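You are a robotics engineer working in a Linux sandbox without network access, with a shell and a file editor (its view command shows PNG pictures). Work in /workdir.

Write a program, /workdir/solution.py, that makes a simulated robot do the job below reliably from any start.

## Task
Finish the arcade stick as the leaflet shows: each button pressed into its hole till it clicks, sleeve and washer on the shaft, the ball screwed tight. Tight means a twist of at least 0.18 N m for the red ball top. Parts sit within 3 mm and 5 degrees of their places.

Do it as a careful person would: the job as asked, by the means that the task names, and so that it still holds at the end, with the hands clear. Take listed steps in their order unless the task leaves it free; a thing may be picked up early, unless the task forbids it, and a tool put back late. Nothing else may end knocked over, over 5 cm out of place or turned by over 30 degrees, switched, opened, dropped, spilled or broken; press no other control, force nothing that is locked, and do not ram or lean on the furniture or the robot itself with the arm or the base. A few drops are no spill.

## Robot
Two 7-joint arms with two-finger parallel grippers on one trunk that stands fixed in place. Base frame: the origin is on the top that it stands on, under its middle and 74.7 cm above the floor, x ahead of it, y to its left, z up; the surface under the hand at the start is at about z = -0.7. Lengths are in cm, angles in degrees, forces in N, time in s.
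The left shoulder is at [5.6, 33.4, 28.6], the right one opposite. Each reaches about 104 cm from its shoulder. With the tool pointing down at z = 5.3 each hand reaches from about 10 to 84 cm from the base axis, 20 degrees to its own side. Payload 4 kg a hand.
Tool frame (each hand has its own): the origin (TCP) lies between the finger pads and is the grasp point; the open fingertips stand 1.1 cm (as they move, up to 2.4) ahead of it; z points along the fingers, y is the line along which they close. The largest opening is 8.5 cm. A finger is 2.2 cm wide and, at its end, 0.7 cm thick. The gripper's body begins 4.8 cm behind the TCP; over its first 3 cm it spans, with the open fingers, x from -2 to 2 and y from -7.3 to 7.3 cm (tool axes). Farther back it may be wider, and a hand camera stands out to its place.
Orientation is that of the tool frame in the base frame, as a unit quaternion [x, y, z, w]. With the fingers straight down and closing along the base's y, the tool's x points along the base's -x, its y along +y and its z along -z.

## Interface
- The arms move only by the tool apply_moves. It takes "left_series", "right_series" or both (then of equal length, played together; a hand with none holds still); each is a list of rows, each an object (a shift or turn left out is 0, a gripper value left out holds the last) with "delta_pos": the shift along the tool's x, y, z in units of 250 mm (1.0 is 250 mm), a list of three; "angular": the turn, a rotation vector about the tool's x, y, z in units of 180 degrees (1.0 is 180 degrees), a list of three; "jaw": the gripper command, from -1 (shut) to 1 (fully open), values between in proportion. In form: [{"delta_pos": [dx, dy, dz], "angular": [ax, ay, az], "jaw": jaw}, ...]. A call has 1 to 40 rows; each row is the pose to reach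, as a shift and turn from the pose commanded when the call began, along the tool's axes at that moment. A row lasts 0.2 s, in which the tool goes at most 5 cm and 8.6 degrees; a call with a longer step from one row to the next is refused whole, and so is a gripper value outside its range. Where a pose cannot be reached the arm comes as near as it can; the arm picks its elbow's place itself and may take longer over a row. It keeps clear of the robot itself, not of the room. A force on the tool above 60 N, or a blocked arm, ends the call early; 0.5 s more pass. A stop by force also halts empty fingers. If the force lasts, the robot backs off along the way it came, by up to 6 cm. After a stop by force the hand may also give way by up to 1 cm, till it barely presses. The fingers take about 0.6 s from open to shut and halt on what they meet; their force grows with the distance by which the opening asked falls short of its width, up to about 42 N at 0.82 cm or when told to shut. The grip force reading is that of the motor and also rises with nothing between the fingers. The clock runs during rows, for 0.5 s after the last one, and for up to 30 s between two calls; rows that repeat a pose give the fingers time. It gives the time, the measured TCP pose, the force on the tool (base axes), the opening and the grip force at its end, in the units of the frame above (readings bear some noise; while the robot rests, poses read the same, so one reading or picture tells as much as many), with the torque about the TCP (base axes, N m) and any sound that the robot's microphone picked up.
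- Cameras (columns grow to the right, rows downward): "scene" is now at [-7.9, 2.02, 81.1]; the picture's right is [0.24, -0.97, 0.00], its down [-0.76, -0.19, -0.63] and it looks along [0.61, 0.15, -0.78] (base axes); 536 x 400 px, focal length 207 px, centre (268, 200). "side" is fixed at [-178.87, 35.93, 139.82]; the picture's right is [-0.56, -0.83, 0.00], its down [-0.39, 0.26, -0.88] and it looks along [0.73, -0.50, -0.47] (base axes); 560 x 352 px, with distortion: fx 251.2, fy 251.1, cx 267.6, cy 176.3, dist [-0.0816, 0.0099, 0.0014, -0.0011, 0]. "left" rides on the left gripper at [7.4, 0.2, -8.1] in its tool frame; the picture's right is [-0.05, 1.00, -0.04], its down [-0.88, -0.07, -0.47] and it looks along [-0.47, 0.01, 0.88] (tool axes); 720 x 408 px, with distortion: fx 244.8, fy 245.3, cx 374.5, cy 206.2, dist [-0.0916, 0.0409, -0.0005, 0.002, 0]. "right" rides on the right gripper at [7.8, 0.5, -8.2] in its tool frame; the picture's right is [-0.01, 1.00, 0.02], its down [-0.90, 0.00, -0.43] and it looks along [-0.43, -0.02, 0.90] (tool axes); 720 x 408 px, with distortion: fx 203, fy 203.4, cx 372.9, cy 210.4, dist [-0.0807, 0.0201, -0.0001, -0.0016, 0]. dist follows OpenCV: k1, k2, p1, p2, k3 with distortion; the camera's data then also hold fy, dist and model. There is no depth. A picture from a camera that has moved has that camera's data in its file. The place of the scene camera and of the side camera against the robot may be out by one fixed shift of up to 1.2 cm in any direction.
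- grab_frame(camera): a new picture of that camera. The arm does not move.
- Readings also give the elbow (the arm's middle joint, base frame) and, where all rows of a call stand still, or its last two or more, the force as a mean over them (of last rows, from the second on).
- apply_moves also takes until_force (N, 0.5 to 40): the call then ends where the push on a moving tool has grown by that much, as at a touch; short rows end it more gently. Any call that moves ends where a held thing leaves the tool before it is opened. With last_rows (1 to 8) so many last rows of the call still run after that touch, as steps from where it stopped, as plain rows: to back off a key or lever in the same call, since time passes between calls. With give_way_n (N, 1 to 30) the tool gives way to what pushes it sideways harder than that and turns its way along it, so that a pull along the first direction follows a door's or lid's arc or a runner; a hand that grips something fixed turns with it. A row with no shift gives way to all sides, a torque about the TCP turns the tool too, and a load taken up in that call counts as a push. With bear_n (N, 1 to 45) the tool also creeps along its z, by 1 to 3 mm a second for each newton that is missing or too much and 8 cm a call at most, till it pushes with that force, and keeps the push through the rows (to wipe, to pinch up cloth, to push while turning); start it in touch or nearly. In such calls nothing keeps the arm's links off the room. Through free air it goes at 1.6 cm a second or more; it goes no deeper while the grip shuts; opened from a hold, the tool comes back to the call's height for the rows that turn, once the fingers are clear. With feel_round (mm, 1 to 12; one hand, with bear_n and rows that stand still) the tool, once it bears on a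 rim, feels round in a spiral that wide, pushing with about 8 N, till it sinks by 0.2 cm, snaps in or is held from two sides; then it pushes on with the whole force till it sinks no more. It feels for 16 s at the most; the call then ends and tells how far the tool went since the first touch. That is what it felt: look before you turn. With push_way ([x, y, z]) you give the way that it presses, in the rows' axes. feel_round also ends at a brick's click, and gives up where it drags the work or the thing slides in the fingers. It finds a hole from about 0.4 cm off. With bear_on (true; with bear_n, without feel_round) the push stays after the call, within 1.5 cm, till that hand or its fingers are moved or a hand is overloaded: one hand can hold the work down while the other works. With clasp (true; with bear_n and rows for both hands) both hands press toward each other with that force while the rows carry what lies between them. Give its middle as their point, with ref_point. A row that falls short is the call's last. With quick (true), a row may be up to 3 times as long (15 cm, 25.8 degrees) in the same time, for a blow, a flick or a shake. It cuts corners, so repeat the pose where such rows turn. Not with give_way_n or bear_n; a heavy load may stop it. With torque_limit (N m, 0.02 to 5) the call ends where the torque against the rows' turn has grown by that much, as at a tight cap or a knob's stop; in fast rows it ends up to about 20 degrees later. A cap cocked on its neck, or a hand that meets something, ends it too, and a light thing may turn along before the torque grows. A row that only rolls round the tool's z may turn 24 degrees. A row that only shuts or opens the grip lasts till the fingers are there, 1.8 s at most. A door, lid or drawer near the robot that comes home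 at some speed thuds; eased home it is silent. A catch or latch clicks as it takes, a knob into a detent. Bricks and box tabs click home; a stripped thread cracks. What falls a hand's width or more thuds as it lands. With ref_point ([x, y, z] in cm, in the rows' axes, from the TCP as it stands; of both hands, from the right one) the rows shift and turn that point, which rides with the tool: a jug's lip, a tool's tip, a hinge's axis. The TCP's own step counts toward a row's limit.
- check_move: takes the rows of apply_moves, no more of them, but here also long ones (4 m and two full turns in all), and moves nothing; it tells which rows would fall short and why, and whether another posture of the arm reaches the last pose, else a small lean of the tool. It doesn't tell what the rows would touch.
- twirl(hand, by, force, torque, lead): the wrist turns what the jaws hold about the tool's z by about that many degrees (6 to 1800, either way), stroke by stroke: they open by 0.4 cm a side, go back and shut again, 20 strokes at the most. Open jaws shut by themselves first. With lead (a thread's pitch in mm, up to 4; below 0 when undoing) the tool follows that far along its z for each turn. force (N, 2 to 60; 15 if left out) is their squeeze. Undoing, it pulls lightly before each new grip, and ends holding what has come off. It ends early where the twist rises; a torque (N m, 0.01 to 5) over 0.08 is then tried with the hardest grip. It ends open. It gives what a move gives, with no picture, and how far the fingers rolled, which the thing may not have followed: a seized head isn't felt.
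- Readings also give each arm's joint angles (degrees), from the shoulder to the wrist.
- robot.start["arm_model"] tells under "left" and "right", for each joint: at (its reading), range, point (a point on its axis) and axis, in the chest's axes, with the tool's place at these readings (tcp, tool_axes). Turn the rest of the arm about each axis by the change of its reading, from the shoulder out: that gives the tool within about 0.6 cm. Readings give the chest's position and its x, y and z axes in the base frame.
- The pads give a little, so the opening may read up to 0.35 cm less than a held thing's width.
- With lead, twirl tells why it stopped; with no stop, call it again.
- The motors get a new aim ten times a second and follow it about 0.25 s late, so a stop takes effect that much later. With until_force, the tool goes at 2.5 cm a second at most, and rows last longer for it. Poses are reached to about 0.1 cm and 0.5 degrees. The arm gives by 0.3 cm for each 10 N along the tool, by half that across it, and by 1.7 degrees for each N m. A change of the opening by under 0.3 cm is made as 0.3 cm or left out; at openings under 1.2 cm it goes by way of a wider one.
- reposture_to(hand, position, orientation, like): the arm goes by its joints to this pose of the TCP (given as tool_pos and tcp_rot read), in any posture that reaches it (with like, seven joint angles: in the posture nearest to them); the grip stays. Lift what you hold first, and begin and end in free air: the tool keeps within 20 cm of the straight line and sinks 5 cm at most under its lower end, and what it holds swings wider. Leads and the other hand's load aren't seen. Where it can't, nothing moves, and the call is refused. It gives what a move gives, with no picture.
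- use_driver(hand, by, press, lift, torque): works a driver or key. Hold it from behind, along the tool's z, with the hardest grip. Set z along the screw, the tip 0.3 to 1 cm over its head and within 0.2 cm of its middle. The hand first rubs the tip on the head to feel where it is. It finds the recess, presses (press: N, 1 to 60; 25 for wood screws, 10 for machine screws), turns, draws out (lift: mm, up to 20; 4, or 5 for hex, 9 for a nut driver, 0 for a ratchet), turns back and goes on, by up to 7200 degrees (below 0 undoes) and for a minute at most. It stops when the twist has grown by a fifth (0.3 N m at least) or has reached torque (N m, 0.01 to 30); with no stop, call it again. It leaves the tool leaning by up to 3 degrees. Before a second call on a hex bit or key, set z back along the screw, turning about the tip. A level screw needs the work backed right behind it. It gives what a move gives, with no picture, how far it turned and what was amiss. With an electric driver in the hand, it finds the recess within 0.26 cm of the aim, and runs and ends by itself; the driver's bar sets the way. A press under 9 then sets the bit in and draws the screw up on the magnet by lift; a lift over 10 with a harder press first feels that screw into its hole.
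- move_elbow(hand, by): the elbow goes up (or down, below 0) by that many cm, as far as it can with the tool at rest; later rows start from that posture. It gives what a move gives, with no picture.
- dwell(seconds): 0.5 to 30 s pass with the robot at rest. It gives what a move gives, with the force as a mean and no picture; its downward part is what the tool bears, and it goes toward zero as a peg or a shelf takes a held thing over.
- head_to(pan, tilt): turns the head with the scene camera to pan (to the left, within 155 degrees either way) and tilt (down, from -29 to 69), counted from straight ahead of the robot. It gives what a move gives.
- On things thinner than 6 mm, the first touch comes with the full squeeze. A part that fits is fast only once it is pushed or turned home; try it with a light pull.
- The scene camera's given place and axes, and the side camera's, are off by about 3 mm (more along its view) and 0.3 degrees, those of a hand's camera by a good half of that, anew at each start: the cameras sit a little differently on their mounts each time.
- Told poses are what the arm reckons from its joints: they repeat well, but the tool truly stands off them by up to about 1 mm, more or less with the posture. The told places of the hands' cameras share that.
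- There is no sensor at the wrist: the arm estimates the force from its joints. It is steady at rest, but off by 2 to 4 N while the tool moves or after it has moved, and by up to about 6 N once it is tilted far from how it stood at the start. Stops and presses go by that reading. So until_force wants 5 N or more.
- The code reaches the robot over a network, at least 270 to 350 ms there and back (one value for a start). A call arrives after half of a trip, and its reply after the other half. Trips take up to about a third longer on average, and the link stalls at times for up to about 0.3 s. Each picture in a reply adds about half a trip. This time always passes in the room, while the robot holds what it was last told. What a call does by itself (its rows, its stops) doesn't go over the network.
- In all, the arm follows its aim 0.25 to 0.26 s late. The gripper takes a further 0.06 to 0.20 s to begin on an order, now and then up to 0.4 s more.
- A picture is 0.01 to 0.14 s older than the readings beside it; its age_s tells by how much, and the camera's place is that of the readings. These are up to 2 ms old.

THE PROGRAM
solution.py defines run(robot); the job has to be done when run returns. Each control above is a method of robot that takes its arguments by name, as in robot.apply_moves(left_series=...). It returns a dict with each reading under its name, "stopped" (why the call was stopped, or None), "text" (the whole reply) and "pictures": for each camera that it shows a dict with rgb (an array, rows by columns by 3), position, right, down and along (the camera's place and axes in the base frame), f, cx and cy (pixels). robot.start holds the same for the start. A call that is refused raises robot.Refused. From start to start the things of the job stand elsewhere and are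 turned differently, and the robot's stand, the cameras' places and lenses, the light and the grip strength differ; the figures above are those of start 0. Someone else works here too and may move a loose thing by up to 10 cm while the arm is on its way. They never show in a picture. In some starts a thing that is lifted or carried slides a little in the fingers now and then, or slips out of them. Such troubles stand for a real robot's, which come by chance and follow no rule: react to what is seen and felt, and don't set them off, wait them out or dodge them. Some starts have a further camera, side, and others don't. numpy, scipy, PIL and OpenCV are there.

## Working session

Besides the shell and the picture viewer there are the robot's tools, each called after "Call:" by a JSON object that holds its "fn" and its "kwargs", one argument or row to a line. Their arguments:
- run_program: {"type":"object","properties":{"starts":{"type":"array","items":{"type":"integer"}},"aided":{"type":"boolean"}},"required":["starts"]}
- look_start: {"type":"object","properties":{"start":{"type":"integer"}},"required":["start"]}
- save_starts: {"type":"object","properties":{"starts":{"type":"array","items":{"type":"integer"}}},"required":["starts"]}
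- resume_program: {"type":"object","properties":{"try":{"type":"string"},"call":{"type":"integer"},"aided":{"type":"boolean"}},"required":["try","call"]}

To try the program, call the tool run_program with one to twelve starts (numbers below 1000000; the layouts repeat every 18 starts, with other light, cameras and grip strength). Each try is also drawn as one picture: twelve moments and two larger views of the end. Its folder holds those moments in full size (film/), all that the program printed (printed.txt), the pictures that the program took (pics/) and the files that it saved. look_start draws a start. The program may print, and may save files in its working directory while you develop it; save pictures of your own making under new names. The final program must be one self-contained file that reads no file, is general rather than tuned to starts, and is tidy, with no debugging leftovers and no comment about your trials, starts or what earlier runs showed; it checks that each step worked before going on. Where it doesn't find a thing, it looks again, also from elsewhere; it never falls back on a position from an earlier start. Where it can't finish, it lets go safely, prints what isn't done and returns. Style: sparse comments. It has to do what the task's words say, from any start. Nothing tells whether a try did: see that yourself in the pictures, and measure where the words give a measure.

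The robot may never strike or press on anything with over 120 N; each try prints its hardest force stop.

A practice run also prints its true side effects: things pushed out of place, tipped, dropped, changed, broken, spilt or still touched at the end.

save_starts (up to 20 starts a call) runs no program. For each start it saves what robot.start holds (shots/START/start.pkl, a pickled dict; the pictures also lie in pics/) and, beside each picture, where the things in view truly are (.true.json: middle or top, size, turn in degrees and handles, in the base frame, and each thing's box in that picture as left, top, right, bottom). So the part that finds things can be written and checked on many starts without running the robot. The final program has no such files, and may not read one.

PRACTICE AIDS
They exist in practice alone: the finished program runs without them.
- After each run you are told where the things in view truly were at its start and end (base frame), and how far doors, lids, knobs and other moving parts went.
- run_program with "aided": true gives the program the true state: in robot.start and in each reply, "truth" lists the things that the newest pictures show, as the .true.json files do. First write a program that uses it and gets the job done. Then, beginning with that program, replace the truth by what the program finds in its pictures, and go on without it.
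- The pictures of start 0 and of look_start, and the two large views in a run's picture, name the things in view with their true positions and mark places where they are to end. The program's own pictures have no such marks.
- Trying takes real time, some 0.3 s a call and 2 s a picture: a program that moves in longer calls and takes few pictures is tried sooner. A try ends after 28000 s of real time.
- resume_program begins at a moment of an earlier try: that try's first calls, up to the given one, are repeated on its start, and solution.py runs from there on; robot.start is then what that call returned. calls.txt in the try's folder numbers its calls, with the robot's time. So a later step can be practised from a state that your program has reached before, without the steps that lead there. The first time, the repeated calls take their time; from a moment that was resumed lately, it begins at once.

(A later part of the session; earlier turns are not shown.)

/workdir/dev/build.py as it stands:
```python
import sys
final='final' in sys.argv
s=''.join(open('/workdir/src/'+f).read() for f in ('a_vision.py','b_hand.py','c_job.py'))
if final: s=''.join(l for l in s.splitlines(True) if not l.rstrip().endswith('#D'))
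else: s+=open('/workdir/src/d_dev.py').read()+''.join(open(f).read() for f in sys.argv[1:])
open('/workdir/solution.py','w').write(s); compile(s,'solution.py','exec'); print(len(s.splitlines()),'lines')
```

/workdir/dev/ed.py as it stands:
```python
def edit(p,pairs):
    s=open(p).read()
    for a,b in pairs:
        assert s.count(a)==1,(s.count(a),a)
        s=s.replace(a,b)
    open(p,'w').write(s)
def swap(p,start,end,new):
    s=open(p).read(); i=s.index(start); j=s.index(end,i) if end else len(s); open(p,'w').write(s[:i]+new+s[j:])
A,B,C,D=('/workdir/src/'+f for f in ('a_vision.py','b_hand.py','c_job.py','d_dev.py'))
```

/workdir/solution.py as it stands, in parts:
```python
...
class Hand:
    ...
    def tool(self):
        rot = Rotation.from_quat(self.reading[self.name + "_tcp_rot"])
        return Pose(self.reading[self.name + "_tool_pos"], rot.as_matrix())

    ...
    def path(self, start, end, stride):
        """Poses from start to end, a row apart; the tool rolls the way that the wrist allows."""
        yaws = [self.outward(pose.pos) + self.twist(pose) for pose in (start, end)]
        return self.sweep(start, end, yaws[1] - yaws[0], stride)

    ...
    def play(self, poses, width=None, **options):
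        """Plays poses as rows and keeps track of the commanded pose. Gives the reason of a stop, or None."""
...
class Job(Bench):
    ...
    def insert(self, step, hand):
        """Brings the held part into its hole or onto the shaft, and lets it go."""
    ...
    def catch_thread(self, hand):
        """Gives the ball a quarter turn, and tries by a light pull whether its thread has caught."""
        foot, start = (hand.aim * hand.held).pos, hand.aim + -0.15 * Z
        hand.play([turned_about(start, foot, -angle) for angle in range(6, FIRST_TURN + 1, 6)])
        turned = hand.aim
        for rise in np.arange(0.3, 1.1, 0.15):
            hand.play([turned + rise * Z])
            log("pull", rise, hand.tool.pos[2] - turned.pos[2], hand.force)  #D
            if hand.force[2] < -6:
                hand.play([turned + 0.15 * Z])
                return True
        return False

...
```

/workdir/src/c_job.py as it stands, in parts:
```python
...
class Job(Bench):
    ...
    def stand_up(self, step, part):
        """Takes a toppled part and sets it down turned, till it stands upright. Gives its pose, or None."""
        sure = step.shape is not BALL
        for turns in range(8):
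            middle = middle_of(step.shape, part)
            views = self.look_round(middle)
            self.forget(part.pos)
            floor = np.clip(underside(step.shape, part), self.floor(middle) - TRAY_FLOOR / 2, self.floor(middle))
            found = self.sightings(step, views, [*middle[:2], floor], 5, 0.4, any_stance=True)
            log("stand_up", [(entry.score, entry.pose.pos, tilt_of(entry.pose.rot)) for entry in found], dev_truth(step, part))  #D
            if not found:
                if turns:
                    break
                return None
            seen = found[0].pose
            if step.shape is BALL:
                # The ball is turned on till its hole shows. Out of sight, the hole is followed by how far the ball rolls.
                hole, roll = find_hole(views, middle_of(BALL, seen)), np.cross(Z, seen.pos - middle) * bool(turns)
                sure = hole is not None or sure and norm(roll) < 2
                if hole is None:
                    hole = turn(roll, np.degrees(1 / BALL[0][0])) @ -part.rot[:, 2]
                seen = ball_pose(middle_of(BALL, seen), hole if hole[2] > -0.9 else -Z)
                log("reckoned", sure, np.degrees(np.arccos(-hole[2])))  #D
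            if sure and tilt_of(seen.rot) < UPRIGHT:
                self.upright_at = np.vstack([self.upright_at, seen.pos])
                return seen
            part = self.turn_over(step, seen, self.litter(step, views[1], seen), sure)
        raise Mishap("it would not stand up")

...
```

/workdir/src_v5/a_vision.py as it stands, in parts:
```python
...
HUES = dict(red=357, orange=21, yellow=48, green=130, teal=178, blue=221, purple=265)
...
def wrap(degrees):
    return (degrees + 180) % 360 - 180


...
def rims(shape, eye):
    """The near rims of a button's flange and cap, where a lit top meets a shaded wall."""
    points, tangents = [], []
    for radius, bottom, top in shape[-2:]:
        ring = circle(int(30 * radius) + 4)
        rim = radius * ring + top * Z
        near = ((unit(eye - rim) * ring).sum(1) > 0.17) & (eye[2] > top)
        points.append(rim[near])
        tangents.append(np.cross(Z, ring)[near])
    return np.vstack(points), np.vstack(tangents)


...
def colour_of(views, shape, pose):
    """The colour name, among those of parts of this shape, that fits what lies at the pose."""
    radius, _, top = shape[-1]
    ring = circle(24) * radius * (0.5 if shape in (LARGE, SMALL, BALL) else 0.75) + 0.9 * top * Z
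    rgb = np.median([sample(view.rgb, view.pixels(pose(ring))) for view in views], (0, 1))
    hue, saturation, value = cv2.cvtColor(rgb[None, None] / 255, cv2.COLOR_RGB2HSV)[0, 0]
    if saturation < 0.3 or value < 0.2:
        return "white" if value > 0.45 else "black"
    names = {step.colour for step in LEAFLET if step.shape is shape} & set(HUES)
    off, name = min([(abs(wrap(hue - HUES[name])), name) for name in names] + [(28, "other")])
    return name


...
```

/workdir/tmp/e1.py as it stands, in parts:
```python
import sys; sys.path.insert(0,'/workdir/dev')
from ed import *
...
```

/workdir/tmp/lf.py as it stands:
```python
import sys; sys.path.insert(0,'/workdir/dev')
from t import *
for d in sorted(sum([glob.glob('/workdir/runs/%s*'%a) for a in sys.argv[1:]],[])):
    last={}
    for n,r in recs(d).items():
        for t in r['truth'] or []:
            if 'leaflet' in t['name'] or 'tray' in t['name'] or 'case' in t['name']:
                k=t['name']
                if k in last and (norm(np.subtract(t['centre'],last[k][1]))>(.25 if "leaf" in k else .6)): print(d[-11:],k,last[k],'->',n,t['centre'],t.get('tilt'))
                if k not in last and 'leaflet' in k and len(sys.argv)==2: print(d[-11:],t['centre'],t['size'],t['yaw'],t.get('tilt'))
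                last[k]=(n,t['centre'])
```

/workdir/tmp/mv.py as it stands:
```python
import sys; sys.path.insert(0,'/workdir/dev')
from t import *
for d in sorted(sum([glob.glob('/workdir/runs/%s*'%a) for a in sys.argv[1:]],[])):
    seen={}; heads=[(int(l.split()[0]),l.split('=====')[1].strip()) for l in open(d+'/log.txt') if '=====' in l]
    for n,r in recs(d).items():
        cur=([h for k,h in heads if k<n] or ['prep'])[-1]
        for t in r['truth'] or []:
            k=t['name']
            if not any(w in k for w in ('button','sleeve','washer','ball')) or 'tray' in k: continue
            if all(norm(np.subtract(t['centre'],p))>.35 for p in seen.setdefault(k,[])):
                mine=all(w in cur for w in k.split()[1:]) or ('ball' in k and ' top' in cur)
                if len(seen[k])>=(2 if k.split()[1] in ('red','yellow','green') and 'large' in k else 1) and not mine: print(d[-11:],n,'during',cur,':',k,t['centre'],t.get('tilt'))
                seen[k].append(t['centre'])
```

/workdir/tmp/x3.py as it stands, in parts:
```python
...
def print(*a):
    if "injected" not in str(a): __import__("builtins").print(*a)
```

```bash
cd /workdir && cat > tmp/e2.py <<'EOF'
import sys; sys.path.insert(0,'/workdir/dev')
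from ed import *
edit(C,[('''        for rise in np.arange(0.3, 1.1, 0.15):
''','''        for rise in np.arange(0.3, 2.0, 0.15):
'''),
('''                hand.play([turned + 0.15 * Z])
                return True
''','''                hand.play([turned + (rise - 0.35) * Z])
                return True
            if hand.tool.pos[2] > turned.pos[2] + 0.7:
                break
'''),
])
EOF
python3 tmp/e2.py && python3 dev/build.py final && awk 'length>120{print FILENAME": "FNR": "length}' solution.py; grep -n '#D\|log(\|dev_' solution.py | grep -v 'np.log' ; cat > tmp/unused.py <<'EOF'
import ast,re,builtins
s=open('/workdir/solution.py').read(); t=ast.parse(s)
names=[n.name for n in ast.walk(t) if isinstance(n,(ast.FunctionDef,ast.ClassDef))]
for n in t.body:
    if isinstance(n,ast.Assign):
        names+=[x.id for tt in n.targets for x in ast.walk(tt) if isinstance(x,ast.Name)]
loads=[n.id for n in ast.walk(t) if isinstance(n,ast.Name) and isinstance(n.ctx,ast.Load)]+[n.attr for n in ast.walk(t) if isinstance(n,ast.Attribute) and isinstance(n.ctx,ast.Load)]
print('unused',[n for n in names if n not in loads and not n.startswith('__')])
print('attrs never read',{n.attr for n in ast.walk(t) if isinstance(n,ast.Attribute) and isinstance(n.ctx,ast.Store)}-set(loads))
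glob=set(names)|set(dir(builtins))|{'itertools','namedtuple','lru_cache','cv2','np','Rotation'}
def fn(f):
    st={n.id for n in ast.walk(f) if isinstance(n,ast.Name) and isinstance(n.ctx,ast.Store)}|{a.arg for a in ast.walk(f) if isinstance(a,ast.arg)}|{h.name for h in ast.walk(f) if isinstance(h,ast.ExceptHandler) and h.name}
    ld={n.id for n in ast.walk(f) if isinstance(n,ast.Name) and isinstance(n.ctx,ast.Load)}
    if st-ld-{'_','self'}: print(f.name,'unused locals',st-ld-{'_','self'})
    if ld-st-glob: print(f.name,'undefined',ld-st-glob)
for n in t.body:
    if isinstance(n,ast.FunctionDef): fn(n)
    if isinstance(n,ast.ClassDef):
        for m in n.body:
            if isinstance(m,ast.FunctionDef): fn(m)
EOF
python3 tmp/unused.py
```

```text
1590 lines
solution.py: 1284: 122
unused []
attrs never read set()
rims unused locals {'bottom'}
colour_of unused locals {'off'}
```

```bash
cd /workdir && cat > tmp/e3.py <<'EOF'
import sys; sys.path.insert(0,'/workdir/dev')
from ed import *
edit(C,[('''                # The ball is turned on till its hole shows. Out of sight, the hole is followed by how far the ball rolls.
''','''                # The ball is turned till its hole shows. Out of sight, the hole is followed by how far the ball rolls.
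''')])
edit(A,[('''    points, tangents = [], []
    for radius, bottom, top in shape[-2:]:''','''    points, tangents = [], []
    for radius, _, top in shape[-2:]:'''),
('''    off, name = min([(abs(wrap(hue - HUES[name])), name) for name in names] + [(28, "other")])
    return name
''','''    return min([(abs(wrap(hue - HUES[name])), name) for name in names] + [(28, "other")])[1]
''')])
EOF
python3 tmp/e3.py && python3 dev/build.py; grep -l 'left the tool\|slipped' runs/*/log.txt runs/*/moves.txt 2>/dev/null | head -30; for d in runs/024_* runs/029_* runs/030_*; do echo -n "$(basename $d): "; grep ' held ' $d/log.txt | awk '$8>0.01{printf "%s ", $8}'; echo; done
```

```text
1686 lines
runs/012_start19/log.txt
runs/013_start19/log.txt
runs/015_start19/log.txt
runs/020_start7/log.txt
runs/023_start12/log.txt
runs/012_start19/moves.txt
runs/013_start19/moves.txt
runs/015_start19/moves.txt
runs/020_start7/moves.txt
runs/023_start12/moves.txt
024_start54: in 
024_start55: 0.25 0.25 0.30 0.30 0.20 0.15 0.15 0.20 
024_start56: 0.15 0.15 0.10 0.15 in 
024_start57: 0.40 0.45 0.45 in 
024_start59: 0.45 in 
024_start60: 0.40 0.10 in 
024_start61: 0.10 0.10 in 
024_start62: 0.10 0.10 0.15 0.15 0.10 in 
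029_start63: 0.10 in 
029_start64: 0.15 0.20 in 
029_start65: 0.10 0.10 0.15 0.20 
029_start66: in 
029_start67: in 
029_start68: 0.15 0.50 0.25 0.15 0.15 0.10 in 
029_start69: 0.10 0.20 in 
029_start71: 0.55 in 
029_start76: 0.15 0.10 0.10 0.15 0.20 0.20 in 
030_start65: 0.15 0.15 0.10 0.15 in 
030_start66: 0.10 in 
030_start72: 0.15 
030_start73: 0.25 0.10 in in 
030_start74: in 
030_start75: 0.15 in 
030_start77: 0.20 0.15 0.15 in 
030_start78: in 
030_start79: 0.15 0.25 0.25 0.10 0.10 0.15 0.20 in 
030_start80: in 
```

Call:
{"fn": "look_start", "kwargs": {
  "start": 734519
}}

```text
time: 0.0
left_tool_pos: [43.96, 32.01, 35.45]
left_tcp_rot: [0.0, 1.0, 0.0, 0.0]
left_wrist_force: [0.0, 0.0, 0.0]
left_torque: [0.0, 0.0, 0.0]
left_width: 8.52
left_grasp_force: 0.1
left_joint angles: [126.9, -43.5, 73.6, 89.1, 42.5, 101.9, 131.7]
left_elbow: [23.89, 55.19, 59.52]
right_tool_pos: [44.4, -12.06, 33.38]
right_tcp_rot: [0.0, 1.0, 0.001, -0.001]
right_wrist_force: [0.0, 0.0, 0.0]
right_torque: [0.0, 0.0, 0.0]
right_width: 8.52
right_grasp_force: 0.1
right_joint angles: [6.1, 20.6, -32.8, 79.8, 10.9, 82.8, 141.4]
right_elbow: [20.4, -32.09, 68.1]
chest position: [-0.01, 0.01, 28.61]
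chest axes: [[1.0, 0.0, 0.0], [0.0, 1.0, 0.0], [0.0, 0.0, 1.0]]
head pan, tilt: [14.1, 64.6]
pictures: runs/031_start734519/pics/000_scene.png, runs/031_start734519/pics/000_right.png, runs/031_start734519/pics/000_left.png, runs/031_start734519/pics/000_side.png
```

View /workdir/runs/031_start734519/pics/000_scene.png

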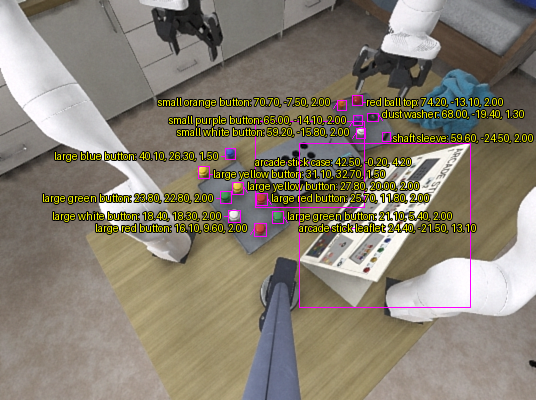

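View /workdir/runs/031_start734519/pics/000_right.png

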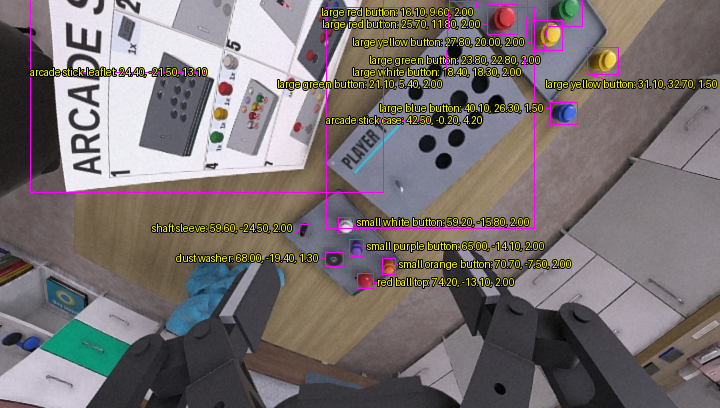

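Call:
{"fn": "run_program", "kwargs": {
  "starts": [180004,180009,180010,180013,180014,180015,180016,180017,540000,540005,540008,734519],
  "aided": true
}}

```text
start 180004: the program ran to its end; ended at 948 s after 395 calls; force stops 0; side effects: none; picture: runs/032_start180004/film.png
truly, at the start (base frame, cm): arcade stick case middle [54.5, -7.9, 4.1], turned -123.0 degrees; shaft sleeve middle [70.7, -31.6, 1.9], turned 163.0 degrees; dust washer middle [74.1, -24.3, 1.1], turned -57.0 degrees; large red button middle [31.2, -4.4, 1.8], turned -77.0 degrees; large yellow button middle [27.7, 8.8, 1.8], turned 146.0 degrees; large green button middle [34.2, 13.2, 1.8], turned -101.0 degrees; large blue button middle [25.2, 3.1, 1.8], turned 166.0 degrees; large white button middle [37.9, 8.5, 1.8], turned 66.0 degrees; large red button middle [33.6, 2.1, 1.8], turned 156.0 degrees; large yellow button middle [48.6, 17.7, 1.3], turned 173.0 degrees; large green button middle [37.8, 18.0, 1.8], turned 119.0 degrees; small orange button middle [73.0, -14.4, 1.8], turned 33.0 degrees; small purple button middle [67.3, -17.9, 1.8], turned 79.0 degrees; small white button middle [65.4, -24.3, 1.8], turned -69.0 degrees; red ball top middle [76.2, -17.6, 1.8], turned 2.0 degrees; button tray middle [34.1, 7.7, 0.2], turned 140.0 degrees
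truly, at the end (base frame, cm): arcade stick case middle [54.5, -7.9, 4.1], turned -123.0 degrees; shaft sleeve middle [57.9, 0.8, 5.9], turned -117.0 degrees; dust washer middle [58.0, 0.7, 4.3], turned -31.0 degrees; large red button middle [49.9, -8.2, 3.9], turned 1.0 degrees; large yellow button middle [47.7, -11.6, 3.9], turned -157.0 degrees; large green button middle [45.0, -14.6, 3.9], turned -57.0 degrees; large blue button middle [48.6, -17.0, 3.9], turned 113.0 degrees; large white button middle [50.9, -4.1, 3.9], turned 61.0 degrees; large red button middle [54.5, -6.5, 3.9], turned 166.0 degrees; large yellow button middle [53.5, -10.6, 3.9], turned 51.0 degrees; large green button middle [51.3, -13.9, 3.9], turned 50.0 degrees; small orange button middle [58.3, -13.7, 3.9], turned 77.0 degrees; small purple button middle [56.1, -17.1, 3.9], turned 143.0 degrees; small white button middle [54.0, -20.5, 3.9], turned -50.0 degrees; red ball top middle [58.0, 0.8, 9.2], turned 16.0 degrees; arcade stick leaflet middle [33.8, -30.8, 12.9], turned 147.0 degrees
done 14 sim 948 real 1047 cpu 51 MB 184

start 180009: the program ran to its end; ended at 945 s after 407 calls; force stops 0; side effects: none; picture: runs/032_start180009/film.png
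truly, at the start (base frame, cm): arcade stick case middle [48.6, 9.4, 3.6], turned 141.0 degrees; shaft sleeve middle [59.5, -24.2, 1.4], turned -99.0 degrees; dust washer middle [67.2, -18.2, 0.6], turned 152.0 degrees; large red button middle [19.4, 22.4, 1.3], turned -10.0 degrees; large yellow button middle [12.6, 19.0, 1.3], turned -77.0 degrees; large green button middle [33.3, 24.4, 1.3], turned 24.0 degrees; large blue button middle [26.8, 33.5, 1.3], turned -145.0 degrees; large white button middle [24.6, 27.1, 1.3], turned 41.0 degrees; large red button middle [17.2, 13.8, 1.3], turned 139.0 degrees; large yellow button middle [27.8, 19.7, 1.3], turned 166.0 degrees; large green button middle [24.1, 17.0, 1.3], turned -79.0 degrees; small orange button middle [55.0, -15.7, 1.3], turned -28.0 degrees; small purple button middle [70.2, -10.5, 1.3], turned 27.0 degrees; small white button middle [62.4, -13.9, 1.3], turned 49.0 degrees; red ball top middle [73.8, -16.3, 1.3], turned 31.0 degrees; arcade stick leaflet middle [22.9, -19.3, 12.4], turned 134.0 degrees
truly, at the end (base frame, cm): arcade stick case middle [42.1, 3.8, 3.6], turned 137.0 degrees; shaft sleeve middle [50.1, -1.1, 5.4], turned -45.0 degrees; dust washer middle [50.1, -1.1, 3.8], turned -156.0 degrees; large red button middle [42.6, 8.4, 3.3], turned -76.0 degrees; large yellow button middle [39.6, 11.1, 3.3], turned -76.0 degrees; large green button middle [37.1, 14.3, 3.3], turned -26.0 degrees; large blue button middle [34.2, 11.1, 3.3], turned 176.0 degrees; large white button middle [46.5, 6.7, 3.3], turned 10.0 degrees; large red button middle [43.6, 3.6, 3.3], turned 122.0 degrees; large yellow button middle [39.7, 5.2, 3.3], turned 111.0 degrees; large green button middle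 [36.7, 8.0, 3.3], turned -77.0 degrees; small orange button middle [35.7, 1.0, 3.3], turned -11.0 degrees; small purple button middle [32.8, 3.7, 3.3], turned 122.0 degrees; small white button middle [29.8, 6.4, 3.3], turned 146.0 degrees; red ball top middle [50.1, -1.1, 8.7], turned 110.0 degrees
done 14 sim 945 real 1044 cpu 51 MB 191

start 180010: the program ran to its end; ended at 990 s after 402 calls; force stops 0; side effects: none; picture: runs/032_start180010/film.png
truly, at the start (base frame, cm): arcade stick case middle [56.0, -4.2, 3.4], turned -123.0 degrees; shaft sleeve middle [68.9, -35.6, 1.2], turned 138.0 degrees; dust washer middle [77.1, -29.6, 0.5], turned 136.0 degrees; large red button middle [45.2, 22.1, 1.2], turned -150.0 degrees; large yellow button middle [26.2, 12.3, 1.2], turned 142.0 degrees; large green button middle [33.8, 18.8, 1.2], turned -44.0 degrees; large blue button middle [37.0, 10.5, 1.2], turned 40.0 degrees; large white button middle [30.9, 14.3, 1.2], turned 176.0 degrees; large red button middle [32.1, 6.8, 1.2], turned -1.0 degrees; large yellow button middle [40.5, 27.1, 1.2], turned 36.0 degrees; large green button middle [37.5, 15.9, 1.2], turned -175.0 degrees; small orange button middle [67.4, -27.9, 1.2], turned 164.0 degrees; small purple button middle [77.5, -16.9, 1.2], turned -142.0 degrees; small white button middle [72.3, -23.4, 1.2], turned -23.0 degrees; red ball top middle [80.8, -24.3, 1.2], turned 161.0 degrees; arcade stick leaflet middle [29.0, -26.2, 12.3], turned 134.0 degrees
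truly, at the end (base frame, cm): arcade stick case middle [56.0, -4.2, 3.4], turned -123.0 degrees; shaft sleeve middle [59.5, 4.5, 5.2], turned 160.0 degrees; dust washer middle [59.5, 4.5, 3.7], turned 180.0 degrees; large red button middle [51.4, -4.6, 3.2], turned 97.0 degrees; large yellow button middle [55.0, -6.9, 3.2], turned -175.0 degrees; large green button middle [52.8, -10.2, 3.2], turned -66.0 degrees; large blue button middle [50.2, -13.3, 3.2], turned -24.0 degrees; large white button middle [52.3, -0.4, 3.2], turned 156.0 degrees; large red button middle [56.0, -2.7, 3.2], turned 49.0 degrees; large yellow button middle [49.2, -7.9, 3.2], turned 4.0 degrees; large green button middle [46.6, -11.0, 3.2], turned 153.0 degrees; small orange button middle [59.9, -10.0, 3.2], turned -134.0 degrees; small purple button middle [57.7, -13.4, 3.2], turned -145.0 degrees; small white button middle [55.6, -16.7, 3.2], turned 33.0 degrees; red ball top middle [59.4, 4.5, 8.6], turned -158.0 degrees
done 14 sim 990 real 1071 cpu 52 MB 187

start 180013: the program ran to its end; ended at 961 s after 392 calls; force stops 0; side effects: none; picture: runs/032_start180013/film.png
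truly, at the start (base frame, cm): arcade stick case middle [46.9, -8.2, 4.0], turned -41.0 degrees; shaft sleeve middle [65.5, -33.7, 1.8], turned -4.0 degrees; dust washer middle [68.8, -30.2, 1.1], turned -51.0 degrees; large red button middle [28.5, 9.6, 1.8], turned -74.0 degrees; large yellow button middle [31.0, 14.0, 1.8], turned 45.0 degrees; large green button middle [19.8, 11.5, 1.8], turned 28.0 degrees; large blue button middle [39.3, 17.1, 1.8], turned -179.0 degrees; large white button middle [24.9, 15.0, 1.8], turned 173.0 degrees; large red button middle [34.7, 22.2, 1.8], turned 18.0 degrees; large yellow button middle [27.1, 20.2, 1.8], turned -65.0 degrees; large green button middle [23.3, 5.5, 1.8], turned -166.0 degrees; small orange button middle [58.4, -32.1, 1.8], turned 53.0 degrees; small purple button middle [61.9, -26.1, 1.8], turned 90.0 degrees; small white button middle [66.9, -21.0, 1.8], turned -138.0 degrees; red ball top middle [72.4, -26.7, 1.8], turned -70.0 degrees; button tray middle [28.3, 15.0, 0.2], turned 128.0 degrees
truly, at the end (base frame, cm): arcade stick case middle [46.8, -8.4, 4.0], turned -41.0 degrees; shaft sleeve middle [38.7, -3.8, 5.8], turned 14.0 degrees; dust washer middle [38.7, -3.8, 4.3], turned -14.0 degrees; large red button middle [45.4, -8.2, 3.8], turned -42.0 degrees; large yellow button middle [49.3, -9.8, 3.8], turned 37.0 degrees; large green button middle [52.2, -18.7, 3.8], turned 48.0 degrees; large blue button middle [55.0, -15.4, 3.8], turned 33.0 degrees; large white button middle [42.5, -11.5, 3.8], turned 132.0 degrees; large red button middle [46.5, -13.0, 3.8], turned 47.0 degrees; large yellow button middle [49.5, -15.6, 3.8], turned 171.0 degrees; large green button middle [52.3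, -12.4, 3.8], turned -140.0 degrees; small orange button middle [53.1, -5.4, 3.8], turned 66.0 degrees; small purple button middle [56.1, -8.0, 3.8], turned 118.0 degrees; small white button middle [59.1, -10.6, 3.8], turned -140.0 degrees; red ball top middle [38.6, -3.8, 9.1], turned -124.0 degrees; teal t-shirt middle [72.6, -59.2, 4.0], its own corners (two of the hem, then the upper outer ends) [[79.0, -52.3, -0.1], [73.1, -61.2, -0.2], [70.0, -44.2, 0.8], [81.7, -59.0, -0.3]], the middle of its top edge [62.3, -64.1, 0.1], 12% lying open
done 14 sim 961 real 1108 cpu 52 MB 186

start 180014: the program ran to its end; ended at 936 s after 400 calls; force stops 0; side effects: none; picture: runs/032_start180014/film.png
truly, at the start (base frame, cm): arcade stick case middle [50.3, -6.1, 3.6], turned -45.0 degrees; shaft sleeve middle [66.5, -31.2, 1.3], turned 33.0 degrees; dust washer middle [73.4, -27.1, 0.6], turned -57.0 degrees; large red button middle [29.4, 16.4, 1.3], turned 45.0 degrees; large yellow button middle [35.5, 18.9, 1.3], turned -173.0 degrees; large green button middle [24.5, 10.9, 1.3], turned 167.0 degrees; large blue button middle [47.4, 23.2, 0.8], turned 120.0 degrees; large white button middle [33.9, 7.1, 1.3], turned -19.0 degrees; large red button middle [37.3, 11.3, 1.3], turned -10.0 degrees; large yellow button middle [28.3, 4.1, 1.3], turned -9.0 degrees; large green button middle [40.7, 20.6, 1.3], turned 37.0 degrees; small orange button middle [60.3, -26.2, 1.3], turned 3.0 degrees; small purple button middle [74.0, -18.7, 1.3], turned 80.0 degrees; small white button middle [69.0, -18.3, 1.3], turned 6.0 degrees; red ball top middle [78.0, -23.8, 1.3], turned 115.0 degrees; button tray middle [33.8, 13.4, -0.3], turned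 130.0 degrees
truly, at the end (base frame, cm): arcade stick case middle [50.3, -6.1, 3.6], turned -46.0 degrees; shaft sleeve middle [42.6, -0.8, 5.3], turned 106.0 degrees; dust washer middle [42.7, -0.8, 3.8], turned -6.0 degrees; large red button middle [49.6, -10.7, 3.3], turned 102.0 degrees; large yellow button middle [52.7, -7.7, 3.3], turned 173.0 degrees; large green button middle [55.5, -10.6, 3.3], turned 172.0 degrees; large blue button middle [57.9, -13.8, 3.3], turned 37.0 degrees; large white button middle [45.8, -8.8, 3.3], turned -82.0 degrees; large red button middle [48.9, -5.8, 3.3], turned 36.0 degrees; large yellow button middle [52.4, -13.6, 3.3], turned -56.0 degrees; large green button middle [54.8, -16.8, 3.3], turned -69.0 degrees; small orange button middle [56.9, -3.6, 3.3], turned 87.0 degrees; small purple button middle [59.7, -6.5, 3.3], turned 58.0 degrees; small white button middle [62.5, -9.3, 3.3], turned -41.0 degrees; red ball top middle [42.6, -0.8, 8.7], turned 152.0 degrees
done 14 sim 936 real 1069 cpu 52 MB 185

start 180015: the program ran to its end; ended at 1088 s after 441 calls; force stops 0; side effects: none; picture: runs/032_start180015/film.png
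truly, at the start (base frame, cm): arcade stick case middle [51.4, -2.3, 3.5], turned 51.0 degrees; shaft sleeve middle [61.2, -28.0, 1.3], turned 66.0 degrees; dust washer middle [69.3, -24.7, 0.6], turned -55.0 degrees; large red button middle [29.1, 11.6, 1.3], turned 34.0 degrees; large yellow button middle [31.1, 18.3, 1.3], turned -13.0 degrees; large green button middle [31.7, 25.0, 1.3], turned 159.0 degrees; large blue button middle [45.7, 18.8, 0.8], turned 113.0 degrees; large white button middle [19.0, 9.1, 1.3], turned 28.0 degrees; large red button middle [24.7, 6.6, 1.3], turned -110.0 degrees; large yellow button middle [24.7, 21.5, 1.3], turned 68.0 degrees; large green button middle [22.7, 16.0, 1.3], turned -50.0 degrees; small orange button middle [70.5, -14.9, 1.3], turned 41.0 degrees; small purple button middle [63.5, -20.0, 1.3], turned 96.0 degrees; small white button middle [60.1, -23.1, 1.3], turned -119.0 degrees; red ball top middle [75.1, -21.4, 1.3], turned 131.0 degrees; arcade stick leaflet middle [27.8, -24.9, 12.4], turned 131.0 degrees
truly, at the end (base frame, cm): arcade stick case middle [51.4, -2.3, 3.5], turned 51.0 degrees; shaft sleeve middle [47.1, -10.6, 5.3], turned 86.0 degrees; dust washer middle [47.1, -10.5, 3.8], turned -8.0 degrees; large red button middle [51.3, -3.8, 3.3], turned 39.0 degrees; large yellow button middle [52.7, 0.2, 3.3], turned -39.0 degrees; large green button middle [61.5, 3.4, 3.3], turned -166.0 degrees; large blue button middle [58.2, 6.1, 3.3], turned 150.0 degrees; large white button middle [54.7, -6.4, 3.3], turned -49.0 degrees; large red button middle [56.1, -2.4, 3.3], turned -132.0 degrees; large yellow button middle [58.6, 0.7, 3.3], turned -55.0 degrees; large green button middle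 [55.2, 3.4, 3.3], turned -90.0 degrees; small orange button middle [48.2, 3.8, 3.3], turned 68.0 degrees; small purple button middle [50.7, 7.0, 3.3], turned 145.0 degrees; small white button middle [53.2, 10.1, 3.3], turned -73.0 degrees; red ball top middle [47.1, -10.7, 8.7], turned -142.0 degrees
The lower green button: it would not go in.
done 14 sim 1088 real 1224 cpu 57 MB 185

start 180016: the program ran to its end; ended at 1018 s after 409 calls; force stops 0; side effects: none; picture: runs/032_start180016/film.png
truly, at the start (base frame, cm): arcade stick case middle [43.0, -0.9, 4.2], turned 53.0 degrees; shaft sleeve middle [63.3, -27.8, 2.0], turned 122.0 degrees; dust washer middle [66.4, -22.7, 1.2], turned -47.0 degrees; large red button middle [15.7, 20.3, 1.9], turned 121.0 degrees; large yellow button middle [25.0, 30.6, 1.9], turned -80.0 degrees; large green button middle [13.5, 14.3, 1.9], turned 118.0 degrees; large blue button middle [28.7, 20.3, 1.9], turned 157.0 degrees; large white button middle [20.2, 21.5, 1.9], turned -4.0 degrees; large red button middle [19.7, 10.2, 1.9], turned 10.0 degrees; large yellow button middle [40.1, 20.1, 1.4], turned 6.0 degrees; large green button middle [25.1, 13.5, 1.9], turned 97.0 degrees; small orange button middle [65.9, -12.3, 1.9], turned 133.0 degrees; small purple button middle [53.2, -24.2, 1.9], turned -7.0 degrees; small white button middle [60.4, -16.8, 1.9], turned 146.0 degrees; red ball top middle [72.0, -19.3, 1.9], turned 167.0 degrees; arcade stick leaflet middle [23.5, -24.8, 13.0], turned 141.0 degrees
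truly, at the end (base frame, cm): arcade stick case middle [42.7, -0.9, 4.2], turned 53.0 degrees; shaft sleeve middle [38.6, -9.3, 6.0], turned 137.0 degrees; dust washer middle [38.6, -9.3, 4.4], turned -18.0 degrees; large red button middle [47.4, -0.9, 3.9], turned 164.0 degrees; large yellow button middle [43.9, 1.7, 3.9], turned -105.0 degrees; large green button middle [52.7, 5.1, 3.9], turned -27.0 degrees; large blue button middle [49.3, 7.7, 3.9], turned 53.0 degrees; large white button middle [46.0, -4.9, 3.9], turned -56.0 degrees; large red button middle [42.6, -2.3, 3.9], turned -40.0 degrees; large yellow button middle [49.8, 2.3, 3.9], turned 18.0 degrees; large green button middle [46.4, 4.9, 3.9], turned -4.0 degrees; small orange button middle [39.3, 5.2, 3.9], turned 154.0 degrees; small purple button middle [41.8, 8.4, 3.9], turned 17.0 degrees; small white button middle [44.2, 11.6, 3.9], turned -134.0 degrees; red ball top middle [38.6, -9.3, 9.3], turned -130.0 degrees; teal t-shirt middle [75.8, -50.9, 4.1], its own corners (two of the hem, then the upper outer ends) [[81.1, -43.1, 0.1], [76.5, -52.8, -0.1], [70.9, -36.5, 1.0], [84.7, -49.3, -0.1]], the middle of its top edge [66.3, -57.4, 0.2], 12% lying open
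done 14 sim 1018 real 1134 cpu 55 MB 186

start 180017: the program ran to its end; ended at 954 s after 393 calls; force stops 0; side effects: none; picture: runs/032_start180017/film.png
truly, at the start (base frame, cm): arcade stick case middle [45.0, -0.9, 4.0], turned 135.0 degrees; shaft sleeve middle [61.4, -27.8, 1.8], turned 91.0 degrees; dust washer middle [67.7, -23.5, 1.1], turned -38.0 degrees; large red button middle [26.7, 19.9, 1.8], turned -126.0 degrees; large yellow button middle [25.6, 12.5, 1.8], turned 179.0 degrees; large green button middle [15.1, 12.3, 1.8], turned 145.0 degrees; large blue button middle [40.5, 25.4, 1.3], turned -74.0 degrees; large white button middle [31.4, 18.3, 1.8], turned 34.0 degrees; large red button middle [20.8, 8.6, 1.8], turned -140.0 degrees; large yellow button middle [28.9, 24.2, 1.8], turned 95.0 degrees; large green button middle [21.3, 18.0, 1.8], turned -32.0 degrees; small orange button middle [67.5, -10.8, 1.8], turned -172.0 degrees; small purple button middle [57.8, -23.6, 1.8], turned 138.0 degrees; small white button middle [60.9, -21.1, 1.8], turned 1.0 degrees; red ball top middle [70.2, -18.6, 1.8], turned 150.0 degrees; stick parts tray middle [65.0, -21.4, 0.5], turned 145.0 degrees
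truly, at the end (base frame, cm): arcade stick case middle [45.0, -1.0, 4.0], turned 135.0 degrees; shaft sleeve middle [52.8, -6.3, 5.8], turned 128.0 degrees; dust washer middle [52.7, -6.2, 4.3], turned -23.0 degrees; large red button middle [45.6, 3.6, 3.8], turned 176.0 degrees; large yellow button middle [42.6, 0.6, 3.8], turned 115.0 degrees; large green button middle [39.8, 3.4, 3.8], turned 123.0 degrees; large blue button middle [37.4, 6.7, 3.8], turned -164.0 degrees; large white button middle [49.5, 1.7, 3.8], turned 77.0 degrees; large red button middle [46.4, -1.3, 3.8], turned -175.0 degrees; large yellow button middle [42.8, 6.4, 3.8], turned 35.0 degrees; large green button middle [40.5, 9.7, 3.8], turned -83.0 degrees; small orange button middle [38.5, -3.5, 3.8], turned -144.0 degrees; small purple button middle [35.6, -0.6, 3.8], turned -125.0 degrees; small white button middle [32.8, 2.2, 3.8], turned 92.0 degrees; red ball top middle [52.7, -6.3, 9.2], turned 159.0 degrees; teal t-shirt middle [72.8, -52.5, 4.0], its own corners (two of the hem, then the upper outer ends) [[78.7, -45.2, -0.1], [73.4, -54.5, -0.2], [69.1, -37.7, 0.8], [81.8, -51.7, -0.3]], the middle of its top edge [62.8, -58.2, 0.1], 12% lying open
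done 14 sim 954 real 1077 cpu 52 MB 185

start 540000: the program ran to its end; ended at 940 s after 398 calls; force stops 0; side effects: none; picture: runs/032_start540000/film.png
truly, at the start (base frame, cm): arcade stick case middle [55.6, -3.3, 3.7], turned 135.0 degrees; shaft sleeve middle [67.6, -29.2, 1.5], turned 140.0 degrees; dust washer middle [75.3, -26.8, 0.7], turned 137.0 degrees; large red button middle [31.1, 17.8, 1.4], turned -13.0 degrees; large yellow button middle [24.7, 11.3, 1.4], turned 139.0 degrees; large green button middle [36.6, 19.8, 1.4], turned -110.0 degrees; large blue button middle [39.0, 28.5, 1.4], turned 162.0 degrees; large white button middle [39.6, 16.3, 1.4], turned -2.0 degrees; large red button middle [31.3, 6.9, 1.4], turned -4.0 degrees; large yellow button middle [36.8, 10.9, 1.4], turned -4.0 degrees; large green button middle [43.8, 19.8, 1.4], turned -151.0 degrees; small orange button middle [77.1, -15.6, 1.4], turned 78.0 degrees; small purple button middle [64.4, -21.9, 1.4], turned -38.0 degrees; small white button middle [72.3, -19.6, 1.4], turned -65.0 degrees; red ball top middle [81.0, -24.0, 1.5], turned -43.0 degrees; button tray middle [35.4, 16.2, -0.2], turned 137.0 degrees
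truly, at the end (base frame, cm): arcade stick case middle [55.6, -3.3, 3.7], turned 135.0 degrees; shaft sleeve middle [63.3, -8.6, 5.5], turned -154.0 degrees; dust washer middle [63.2, -8.6, 3.9], turned -166.0 degrees; large red button middle [56.3, 1.3, 3.5], turned 30.0 degrees; large yellow button middle [53.4, 4.1, 3.5], turned 150.0 degrees; large green button middle [50.4, 1.1, 3.5], turned -114.0 degrees; large blue button middle [48.0, 4.3, 3.5], turned 88.0 degrees; large white button middle [60.1, -0.6, 3.5], turned 30.0 degrees; large red button middle [57.0, -3.6, 3.5], turned 5.0 degrees; large yellow button middle [53.2, -1.8, 3.5], turned -2.0 degrees; large green button middle [51.1, 7.4, 3.5], turned 136.0 degrees; small orange button middle [49.1, -5.9, 3.5], turned 144.0 degrees; small purple button middle [46.3, -3.0, 3.5], turned -69.0 degrees; small white button middle [43.4, -0.2, 3.5], turned -47.0 degrees; red ball top middle [63.3, -8.6, 8.8], turned 41.0 degrees; arcade stick leaflet middle [33.4, -26.5, 12.5], turned 149.0 degrees
done 14 sim 940 real 1084 cpu 54 MB 185

start 540005: the program ran to its end; ended at 929 s after 397 calls; force stops 0; side effects: none; picture: runs/032_start540005/film.png
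truly, at the start (base frame, cm): arcade stick case middle [54.5, -1.8, 4.1], turned -34.0 degrees; shaft sleeve middle [70.4, -32.9, 1.9], turned -98.0 degrees; dust washer middle [76.0, -24.9, 1.1], turned -38.0 degrees; large red button middle [24.9, 7.6, 1.9], turned -3.0 degrees; large yellow button middle [37.7, 12.0, 1.9], turned 128.0 degrees; large green button middle [27.1, 12.3, 1.9], turned -146.0 degrees; large blue button middle [42.5, 26.7, 1.4], turned 120.0 degrees; large white button middle [37.1, 21.1, 1.9], turned -16.0 degrees; large red button middle [28.7, 4.1, 1.9], turned 5.0 degrees; large yellow button middle [30.6, 19.1, 1.9], turned -65.0 degrees; large green button middle [34.1, 6.8, 1.9], turned 52.0 degrees; small orange button middle [68.4, -21.5, 1.9], turned -174.0 degrees; small purple button middle [63.4, -26.5, 1.9], turned -10.0 degrees; small white button middle [74.8, -12.4, 1.9], turned -24.0 degrees; red ball top middle [80.7, -20.5, 1.9], turned -139.0 degrees; button tray middle [33.0, 13.5, 0.2], turned 139.0 degrees
truly, at the end (base frame, cm): arcade stick case middle [54.3, -2.0, 4.1], turned -33.0 degrees; shaft sleeve middle [45.6, 1.5, 5.9], turned -118.0 degrees; dust washer middle [45.6, 1.4, 4.3], turned 4.0 degrees; large red button middle [52.9, -2.0, 3.9], turned 43.0 degrees; large yellow button middle [57.0, -3.0, 3.9], turned 131.0 degrees; large green button middle [61.1, -11.5, 3.9], turned -134.0 degrees; large blue button middle [63.4, -7.9, 3.9], turned 135.0 degrees; large white button middle [50.6, -5.6, 3.9], turned -78.0 degrees; large red button middle [54.7, -6.6, 3.9], turned 112.0 degrees; large yellow button middle [58.0, -8.8, 3.9], turned -103.0 degrees; large green button middle [60.4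, -5.2, 3.9], turned 71.0 degrees; small orange button middle [60.2, 1.9, 3.9], turned -120.0 degrees; small purple button middle [63.5, -0.3, 3.9], turned -80.0 degrees; small white button middle [66.9, -2.5, 3.9], turned -44.0 degrees; red ball top middle [45.6, 1.5, 9.2], turned -54.0 degrees; arcade stick leaflet middle [34.1, -24.7, 13.0], turned 143.0 degrees
done 14 sim 929 real 1041 cpu 51 MB 186

start 540008: the program ran to its end; ended at 1116 s after 450 calls; force stops 0; side effects: none; picture: runs/032_start540008/film.png
truly, at the start (base frame, cm): arcade stick case middle [56.1, 3.5, 3.5], turned 140.0 degrees; shaft sleeve middle [71.7, -26.7, 1.3], turned -98.0 degrees; dust washer middle [76.6, -23.4, 0.5], turned -39.0 degrees; large red button middle [36.2, 23.9, 1.3], turned -18.0 degrees; large yellow button middle [33.3, 6.2, 1.3], turned 78.0 degrees; large green button middle [38.6, 18.5, 1.3], turned -151.0 degrees; large blue button middle [30.2, 20.8, 1.3], turned -29.0 degrees; large white button middle [37.5, 12.5, 1.3], turned 126.0 degrees; large red button middle [21.8, 5.4, 1.3], turned 56.0 degrees; large yellow button middle [29.5, 2.9, 1.3], turned -147.0 degrees; large green button middle [27.6, 12.9, 1.3], turned 36.0 degrees; small orange button middle [72.4, -19.5, 1.3], turned 10.0 degrees; small purple button middle [66.6, -23.0, 1.3], turned 78.0 degrees; small white button middle [77.6, -10.8, 1.3], turned -104.0 degrees; red ball top middle [81.8, -20.6, 1.3], turned 164.0 degrees; button tray middle [31.3, 13.3, -0.4], turned 143.0 degrees
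truly, at the end (base frame, cm): arcade stick case middle [56.0, 3.4, 3.5], turned 139.0 degrees; shaft sleeve middle [64.2, -1.3, 5.3], turned -75.0 degrees; dust washer middle [64.2, -1.3, 3.7], turned 40.0 degrees; large red button middle [56.3, 8.0, 3.3], turned -59.0 degrees; large yellow button middle [53.5, 4.7, 3.3], turned 161.0 degrees; large green button middle [50.5, 7.4, 3.3], turned -161.0 degrees; large blue button middle [47.9, 10.5, 3.3], turned -17.0 degrees; large white button middle [60.3, 6.4, 3.3], turned -172.0 degrees; large red button middle [57.5, 3.2, 3.3], turned 151.0 degrees; large yellow button middle [53.3, 10.6, 3.3], turned -133.0 degrees; large green button middle [50.7, 13.7, 3.3], turned -9.0 degrees; small orange button middle [49.7, 0.4, 3.3], turned 42.0 degrees; small purple button middle [46.7, 3.0, 3.3], turned 60.0 degrees; small white button middle [43.7, 5.6, 3.3], turned -129.0 degrees; red ball top middle [64.1, -1.3, 8.6], turned 149.0 degrees; arcade stick leaflet middle [32.8, -25.7, 12.4], turned 131.0 degrees
done 14 sim 1116 real 1255 cpu 133 MB 191

start 734519: the program ran to its end; ended at 972 s after 405 calls; force stops 0; side effects: none; picture: runs/032_start734519/film.png
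truly, at the start (base frame, cm): arcade stick case middle [42.5, -0.2, 4.2], turned 133.0 degrees; shaft sleeve middle [59.6, -24.5, 2.0], turned -121.0 degrees; dust washer middle [68.0, -19.4, 1.3], turned -46.0 degrees; large red button middle [16.1, 9.6, 2.0], turned 121.0 degrees; large yellow button middle [27.8, 20.0, 2.0], turned 39.0 degrees; large green button middle [23.8, 22.8, 2.0], turned -65.0 degrees; large blue button middle [40.1, 26.3, 1.5], turned -30.0 degrees; large white button middle [18.4, 18.3, 2.0], turned -39.0 degrees; large red button middle [25.7, 11.8, 2.0], turned -34.0 degrees; large yellow button middle [31.1, 32.7, 1.5], turned 176.0 degrees; large green button middle [21.1, 5.4, 2.0], turned 81.0 degrees; small orange button middle [70.7, -7.5, 2.0], turned 19.0 degrees; small purple button middle [65.0, -14.1, 2.0], turned -60.0 degrees; small white button middle [59.2, -15.8, 2.0], turned -114.0 degrees; red ball top middle [74.2, -13.1, 2.0], turned 58.0 degrees; arcade stick leaflet middle [24.4, -21.5, 13.1], turned 153.0 degrees
truly, at the end (base frame, cm): arcade stick case middle [42.5, -0.2, 4.2], turned 133.0 degrees; shaft sleeve middle [50.2, -5.6, 6.0], turned -69.0 degrees; dust washer middle [50.2, -5.7, 4.5], turned -1.0 degrees; large red button middle [43.3, 4.4, 4.0], turned 54.0 degrees; large yellow button middle [40.2, 1.4, 4.0], turned -80.0 degrees; large green button middle [38.3, 10.6, 4.0], turned -126.0 degrees; large blue button middle [35.2, 7.7, 4.0], turned -78.0 degrees; large white button middle [47.1, 2.4, 4.0], turned -127.0 degrees; large red button middle [43.9, -0.5, 4.0], turned -131.0 degrees; large yellow button middle [40.6, 7.3, 4.0], turned 33.0 degrees; large green button middle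 [37.5, 4.4, 4.0], turned 102.0 degrees; small orange button middle [36.0, -2.5, 4.0], turned 86.0 degrees; small purple button middle [33.2, 0.4, 4.0], turned -58.0 degrees; small white button middle [30.5, 3.3, 4.0], turned 26.0 degrees; red ball top middle [50.1, -5.7, 9.4], turned 71.0 degrees
done 14 sim 972 real 1113 cpu 56 MB 184
```

```bash
cd /workdir; for d in runs/032_*; do echo "== $d"; grep -E 'MISHAP|EVENT|search|stand_up|touched|feel |above \[\]|seek_case' $d/log.txt | tail -n +2 | cut -c1-170 | head -14; done; python3 tmp/lf.py 032 032 | sort -u; python3 tmp/mv.py 032 | head -20
```

```text
== runs/032_start180004
373 719s feel 4.02
== runs/032_start180009
28 72s seek_case [42.22 3.69 3.39] 0.93
385 727s feel 4.02
== runs/032_start180010
380 761s feel 4.00
== runs/032_start180013
371 737s feel 4.02
== runs/032_start180014
379 719s feel 3.95
== runs/032_start180015
320 671s seek_case [51.17 -2.42 3.65] 0.73
325 681s seek_case [51.16 -2.39 3.65] 0.75
330 691s seek_case [51.14 -2.38 3.65] 0.74
335 701s seek_case [51.19 -2.38 3.65] 0.74
336 706s MISHAP it would not go in
343 722s seek_case [51.17 -2.38 3.65] 0.78
419 869s feel 4.02
== runs/032_start180016
138 303s above []
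143 318s search [[0.64 [20.56 16.71 0.03] 0.00] [0.57 [15.81 20.26 0.14] 0.00]]
386 787s feel 3.98
== runs/032_start180017
369 721s feel 3.99
== runs/032_start540000
377 718s feel 4.04
== runs/032_start540005
374 704s feel 4.01
== runs/032_start540008
110 237s above []
115 243s search [[0.93 [77.60 -10.68 -0.28] 0.00]]
117 261s above []
122 274s search []
126 294s search []
131 318s search [[0.54 [77.64 -10.62 -0.49] 0.00]]
133 337s above []
138 345s search [[0.26 [77.63 -10.64 -0.41] 0.00] [0.15 [35.52 12.75 0.73] 81.14]]
140 364s above []
153 395s stand_up [] TRUTH-est [40.54 -24.09 0.32] size [2.80 2.80 3.30] tilt 0 foot_top_z [-0.40 2.90]
158 406s search [[0.11 [77.65 -10.62 -0.42] 0.00]]
428 895s feel 4.03
== runs/032_start734519
91 218s above []
96 225s search [[0.71 [60.85 -20.47 0.15] 0.00]]
383 749s feel 4.41
start180009 arcade stick case (23, [48.6, 9.4, 3.6]) -> 25 [43.3, 4.9, 3.6] 0
start180009 arcade stick case (25, [43.3, 4.9, 3.6]) -> 28 [42.1, 3.8, 3.6] 0
start180016 396 during ball top : large white button [46.0, -4.9, 3.9] 0
start180016 396 during ball top : large red button [42.6, -2.3, 3.9] 0
start540005 383 during ball top : shaft sleeve [45.6, 1.5, 5.9] 0
start540005 383 during ball top : dust washer [45.6, 1.4, 4.3] 0
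start540008 437 during ball top : dust washer [64.2, -1.3, 3.7] 0
```

```bash
cd /workdir && sed -n '/===== lower green/,/===== sleeve/p' runs/032_start180015/log.txt | sed 's/size \[[^]]*\]//; s/foot_top_z//' | cut -c1-170
```

```text
304 637s ===== lower green button
304 637s candidates [[0.87 [31.80 24.93 -0.59]]]
304 637s plan left 1.58 twist 0.00 z [-0.17 0.05 -0.98] gap 9.00 9.00 strain 0.02
307 649s above [[0.64 [31.42 25.06 -0.64]]]
307 649s plan left 1.69 twist 14.90 z [-0.17 0.01 -0.98] gap 9.00 0.80 strain 0.05
309 652s near [31.53 24.93 -0.36] [0.10 -0.13 0.28] [0.60 0.71] TRUTH-est [0.17 0.07 0.01]  tilt 0  [-0.40 2.90]
309 652s rivals 0.65 [[0.39 83.28]]
313 657s held [0.38 0.00 3.38] slide 0.00 0.63 0.63 TRUTH-est [0.18 0.15 -0.01]  tilt 0  [-0.40 2.90]
317 666s held [0.38 0.00 3.38] slide 0.00 0.37 0.37 TRUTH-est [0.19 0.12 0.10]  tilt 0  [5.40 8.80]
317 666s track_case [-0.11 -0.07 -0.00] -0.22 0.43
320 671s seek_case [51.17 -2.42 3.65] 0.73
322 676s held [0.38 0.00 3.38] slide 0.00 0.39 0.39 TRUTH-est [0.15 0.16 0.07]  tilt 0  [5.30 8.70]
322 676s track_case [0.07 0.09 -0.00] -0.24 0.44
325 681s seek_case [51.16 -2.39 3.65] 0.75
327 686s held [0.38 0.00 3.38] slide 0.00 0.44 0.44 TRUTH-est [0.24 0.12 0.08]  tilt 0  [5.40 8.80]
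327 686s track_case [0.10 0.06 -0.00] -0.26 0.44
330 691s seek_case [51.14 -2.38 3.65] 0.74
332 696s held [0.38 0.00 3.38] slide 0.00 0.37 0.37 TRUTH-est [0.16 0.12 -0.02]  tilt 0  [5.30 8.60]
332 696s track_case [0.11 0.07 -0.00] -0.24 0.43
335 701s seek_case [51.19 -2.38 3.65] 0.74
336 706s MISHAP it would not go in
343 722s seek_case [51.17 -2.38 3.65] 0.78
343 722s plan left 1.23 twist 29.87 z [0.17 0.00 -0.98] gap 0.97 9.00 strain 0.00
345 727s track_case [0.09 0.03 -0.00] -0.07 0.74
345 727s in_place 0.04 [0.01 0.00 0.05] black TRUTH-est [-6.22 0.08 0.00]  tilt 0  [1.60 4.90]
345 727s candidates [[1.50 [31.53 24.96 -0.35]]]
345 727s plan left 1.60 twist 0.00 z [-0.17 0.05 -0.98] gap 9.00 9.00 strain 0.03
348 732s above [[0.62 [31.47 25.08 -0.56]]]
348 732s plan left 1.95 twist -9.93 z [-0.15 0.08 -0.98] gap 9.00 0.51 strain 0.04
350 735s near [31.52 25.00 -0.35] [0.05 -0.09 0.21] [0.55 0.66] TRUTH-est [0.18 0.10 0.00]  tilt 0  [-0.40 2.90]
350 735s rivals 0.60 [[0.44 82.93]]
354 741s held [0.38 0.00 3.42] slide 0.00 0.55 0.55 TRUTH-est [0.18 0.10 -0.03]  tilt 0  [-0.40 2.90]
358 750s held [0.38 0.00 3.42] slide 0.00 0.36 0.36 TRUTH-est [0.17 0.12 -0.01]  tilt 0  [5.50 8.80]
358 750s track_case [-0.05 0.03 -0.00] -0.19 0.47
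360 754s inserted -0.63 -0.01 [-0.80 -0.20 0.00]
363 758s track_case [0.01 0.04 -0.00] 0.08 0.67
363 758s in_place 0.75 [0.00 0.00 0.22] green TRUTH-est [0.11 0.03 0.10]  tilt 0  [1.70 5.10]
366 763s press 0.03 [-0.80 0.10 4.00]
367 766s press -0.01 [-5.60 3.50 20.50]
368 768s pressed -0.12 [-8.20 4.10 32.80] True
369 769s ===== sleeve
```

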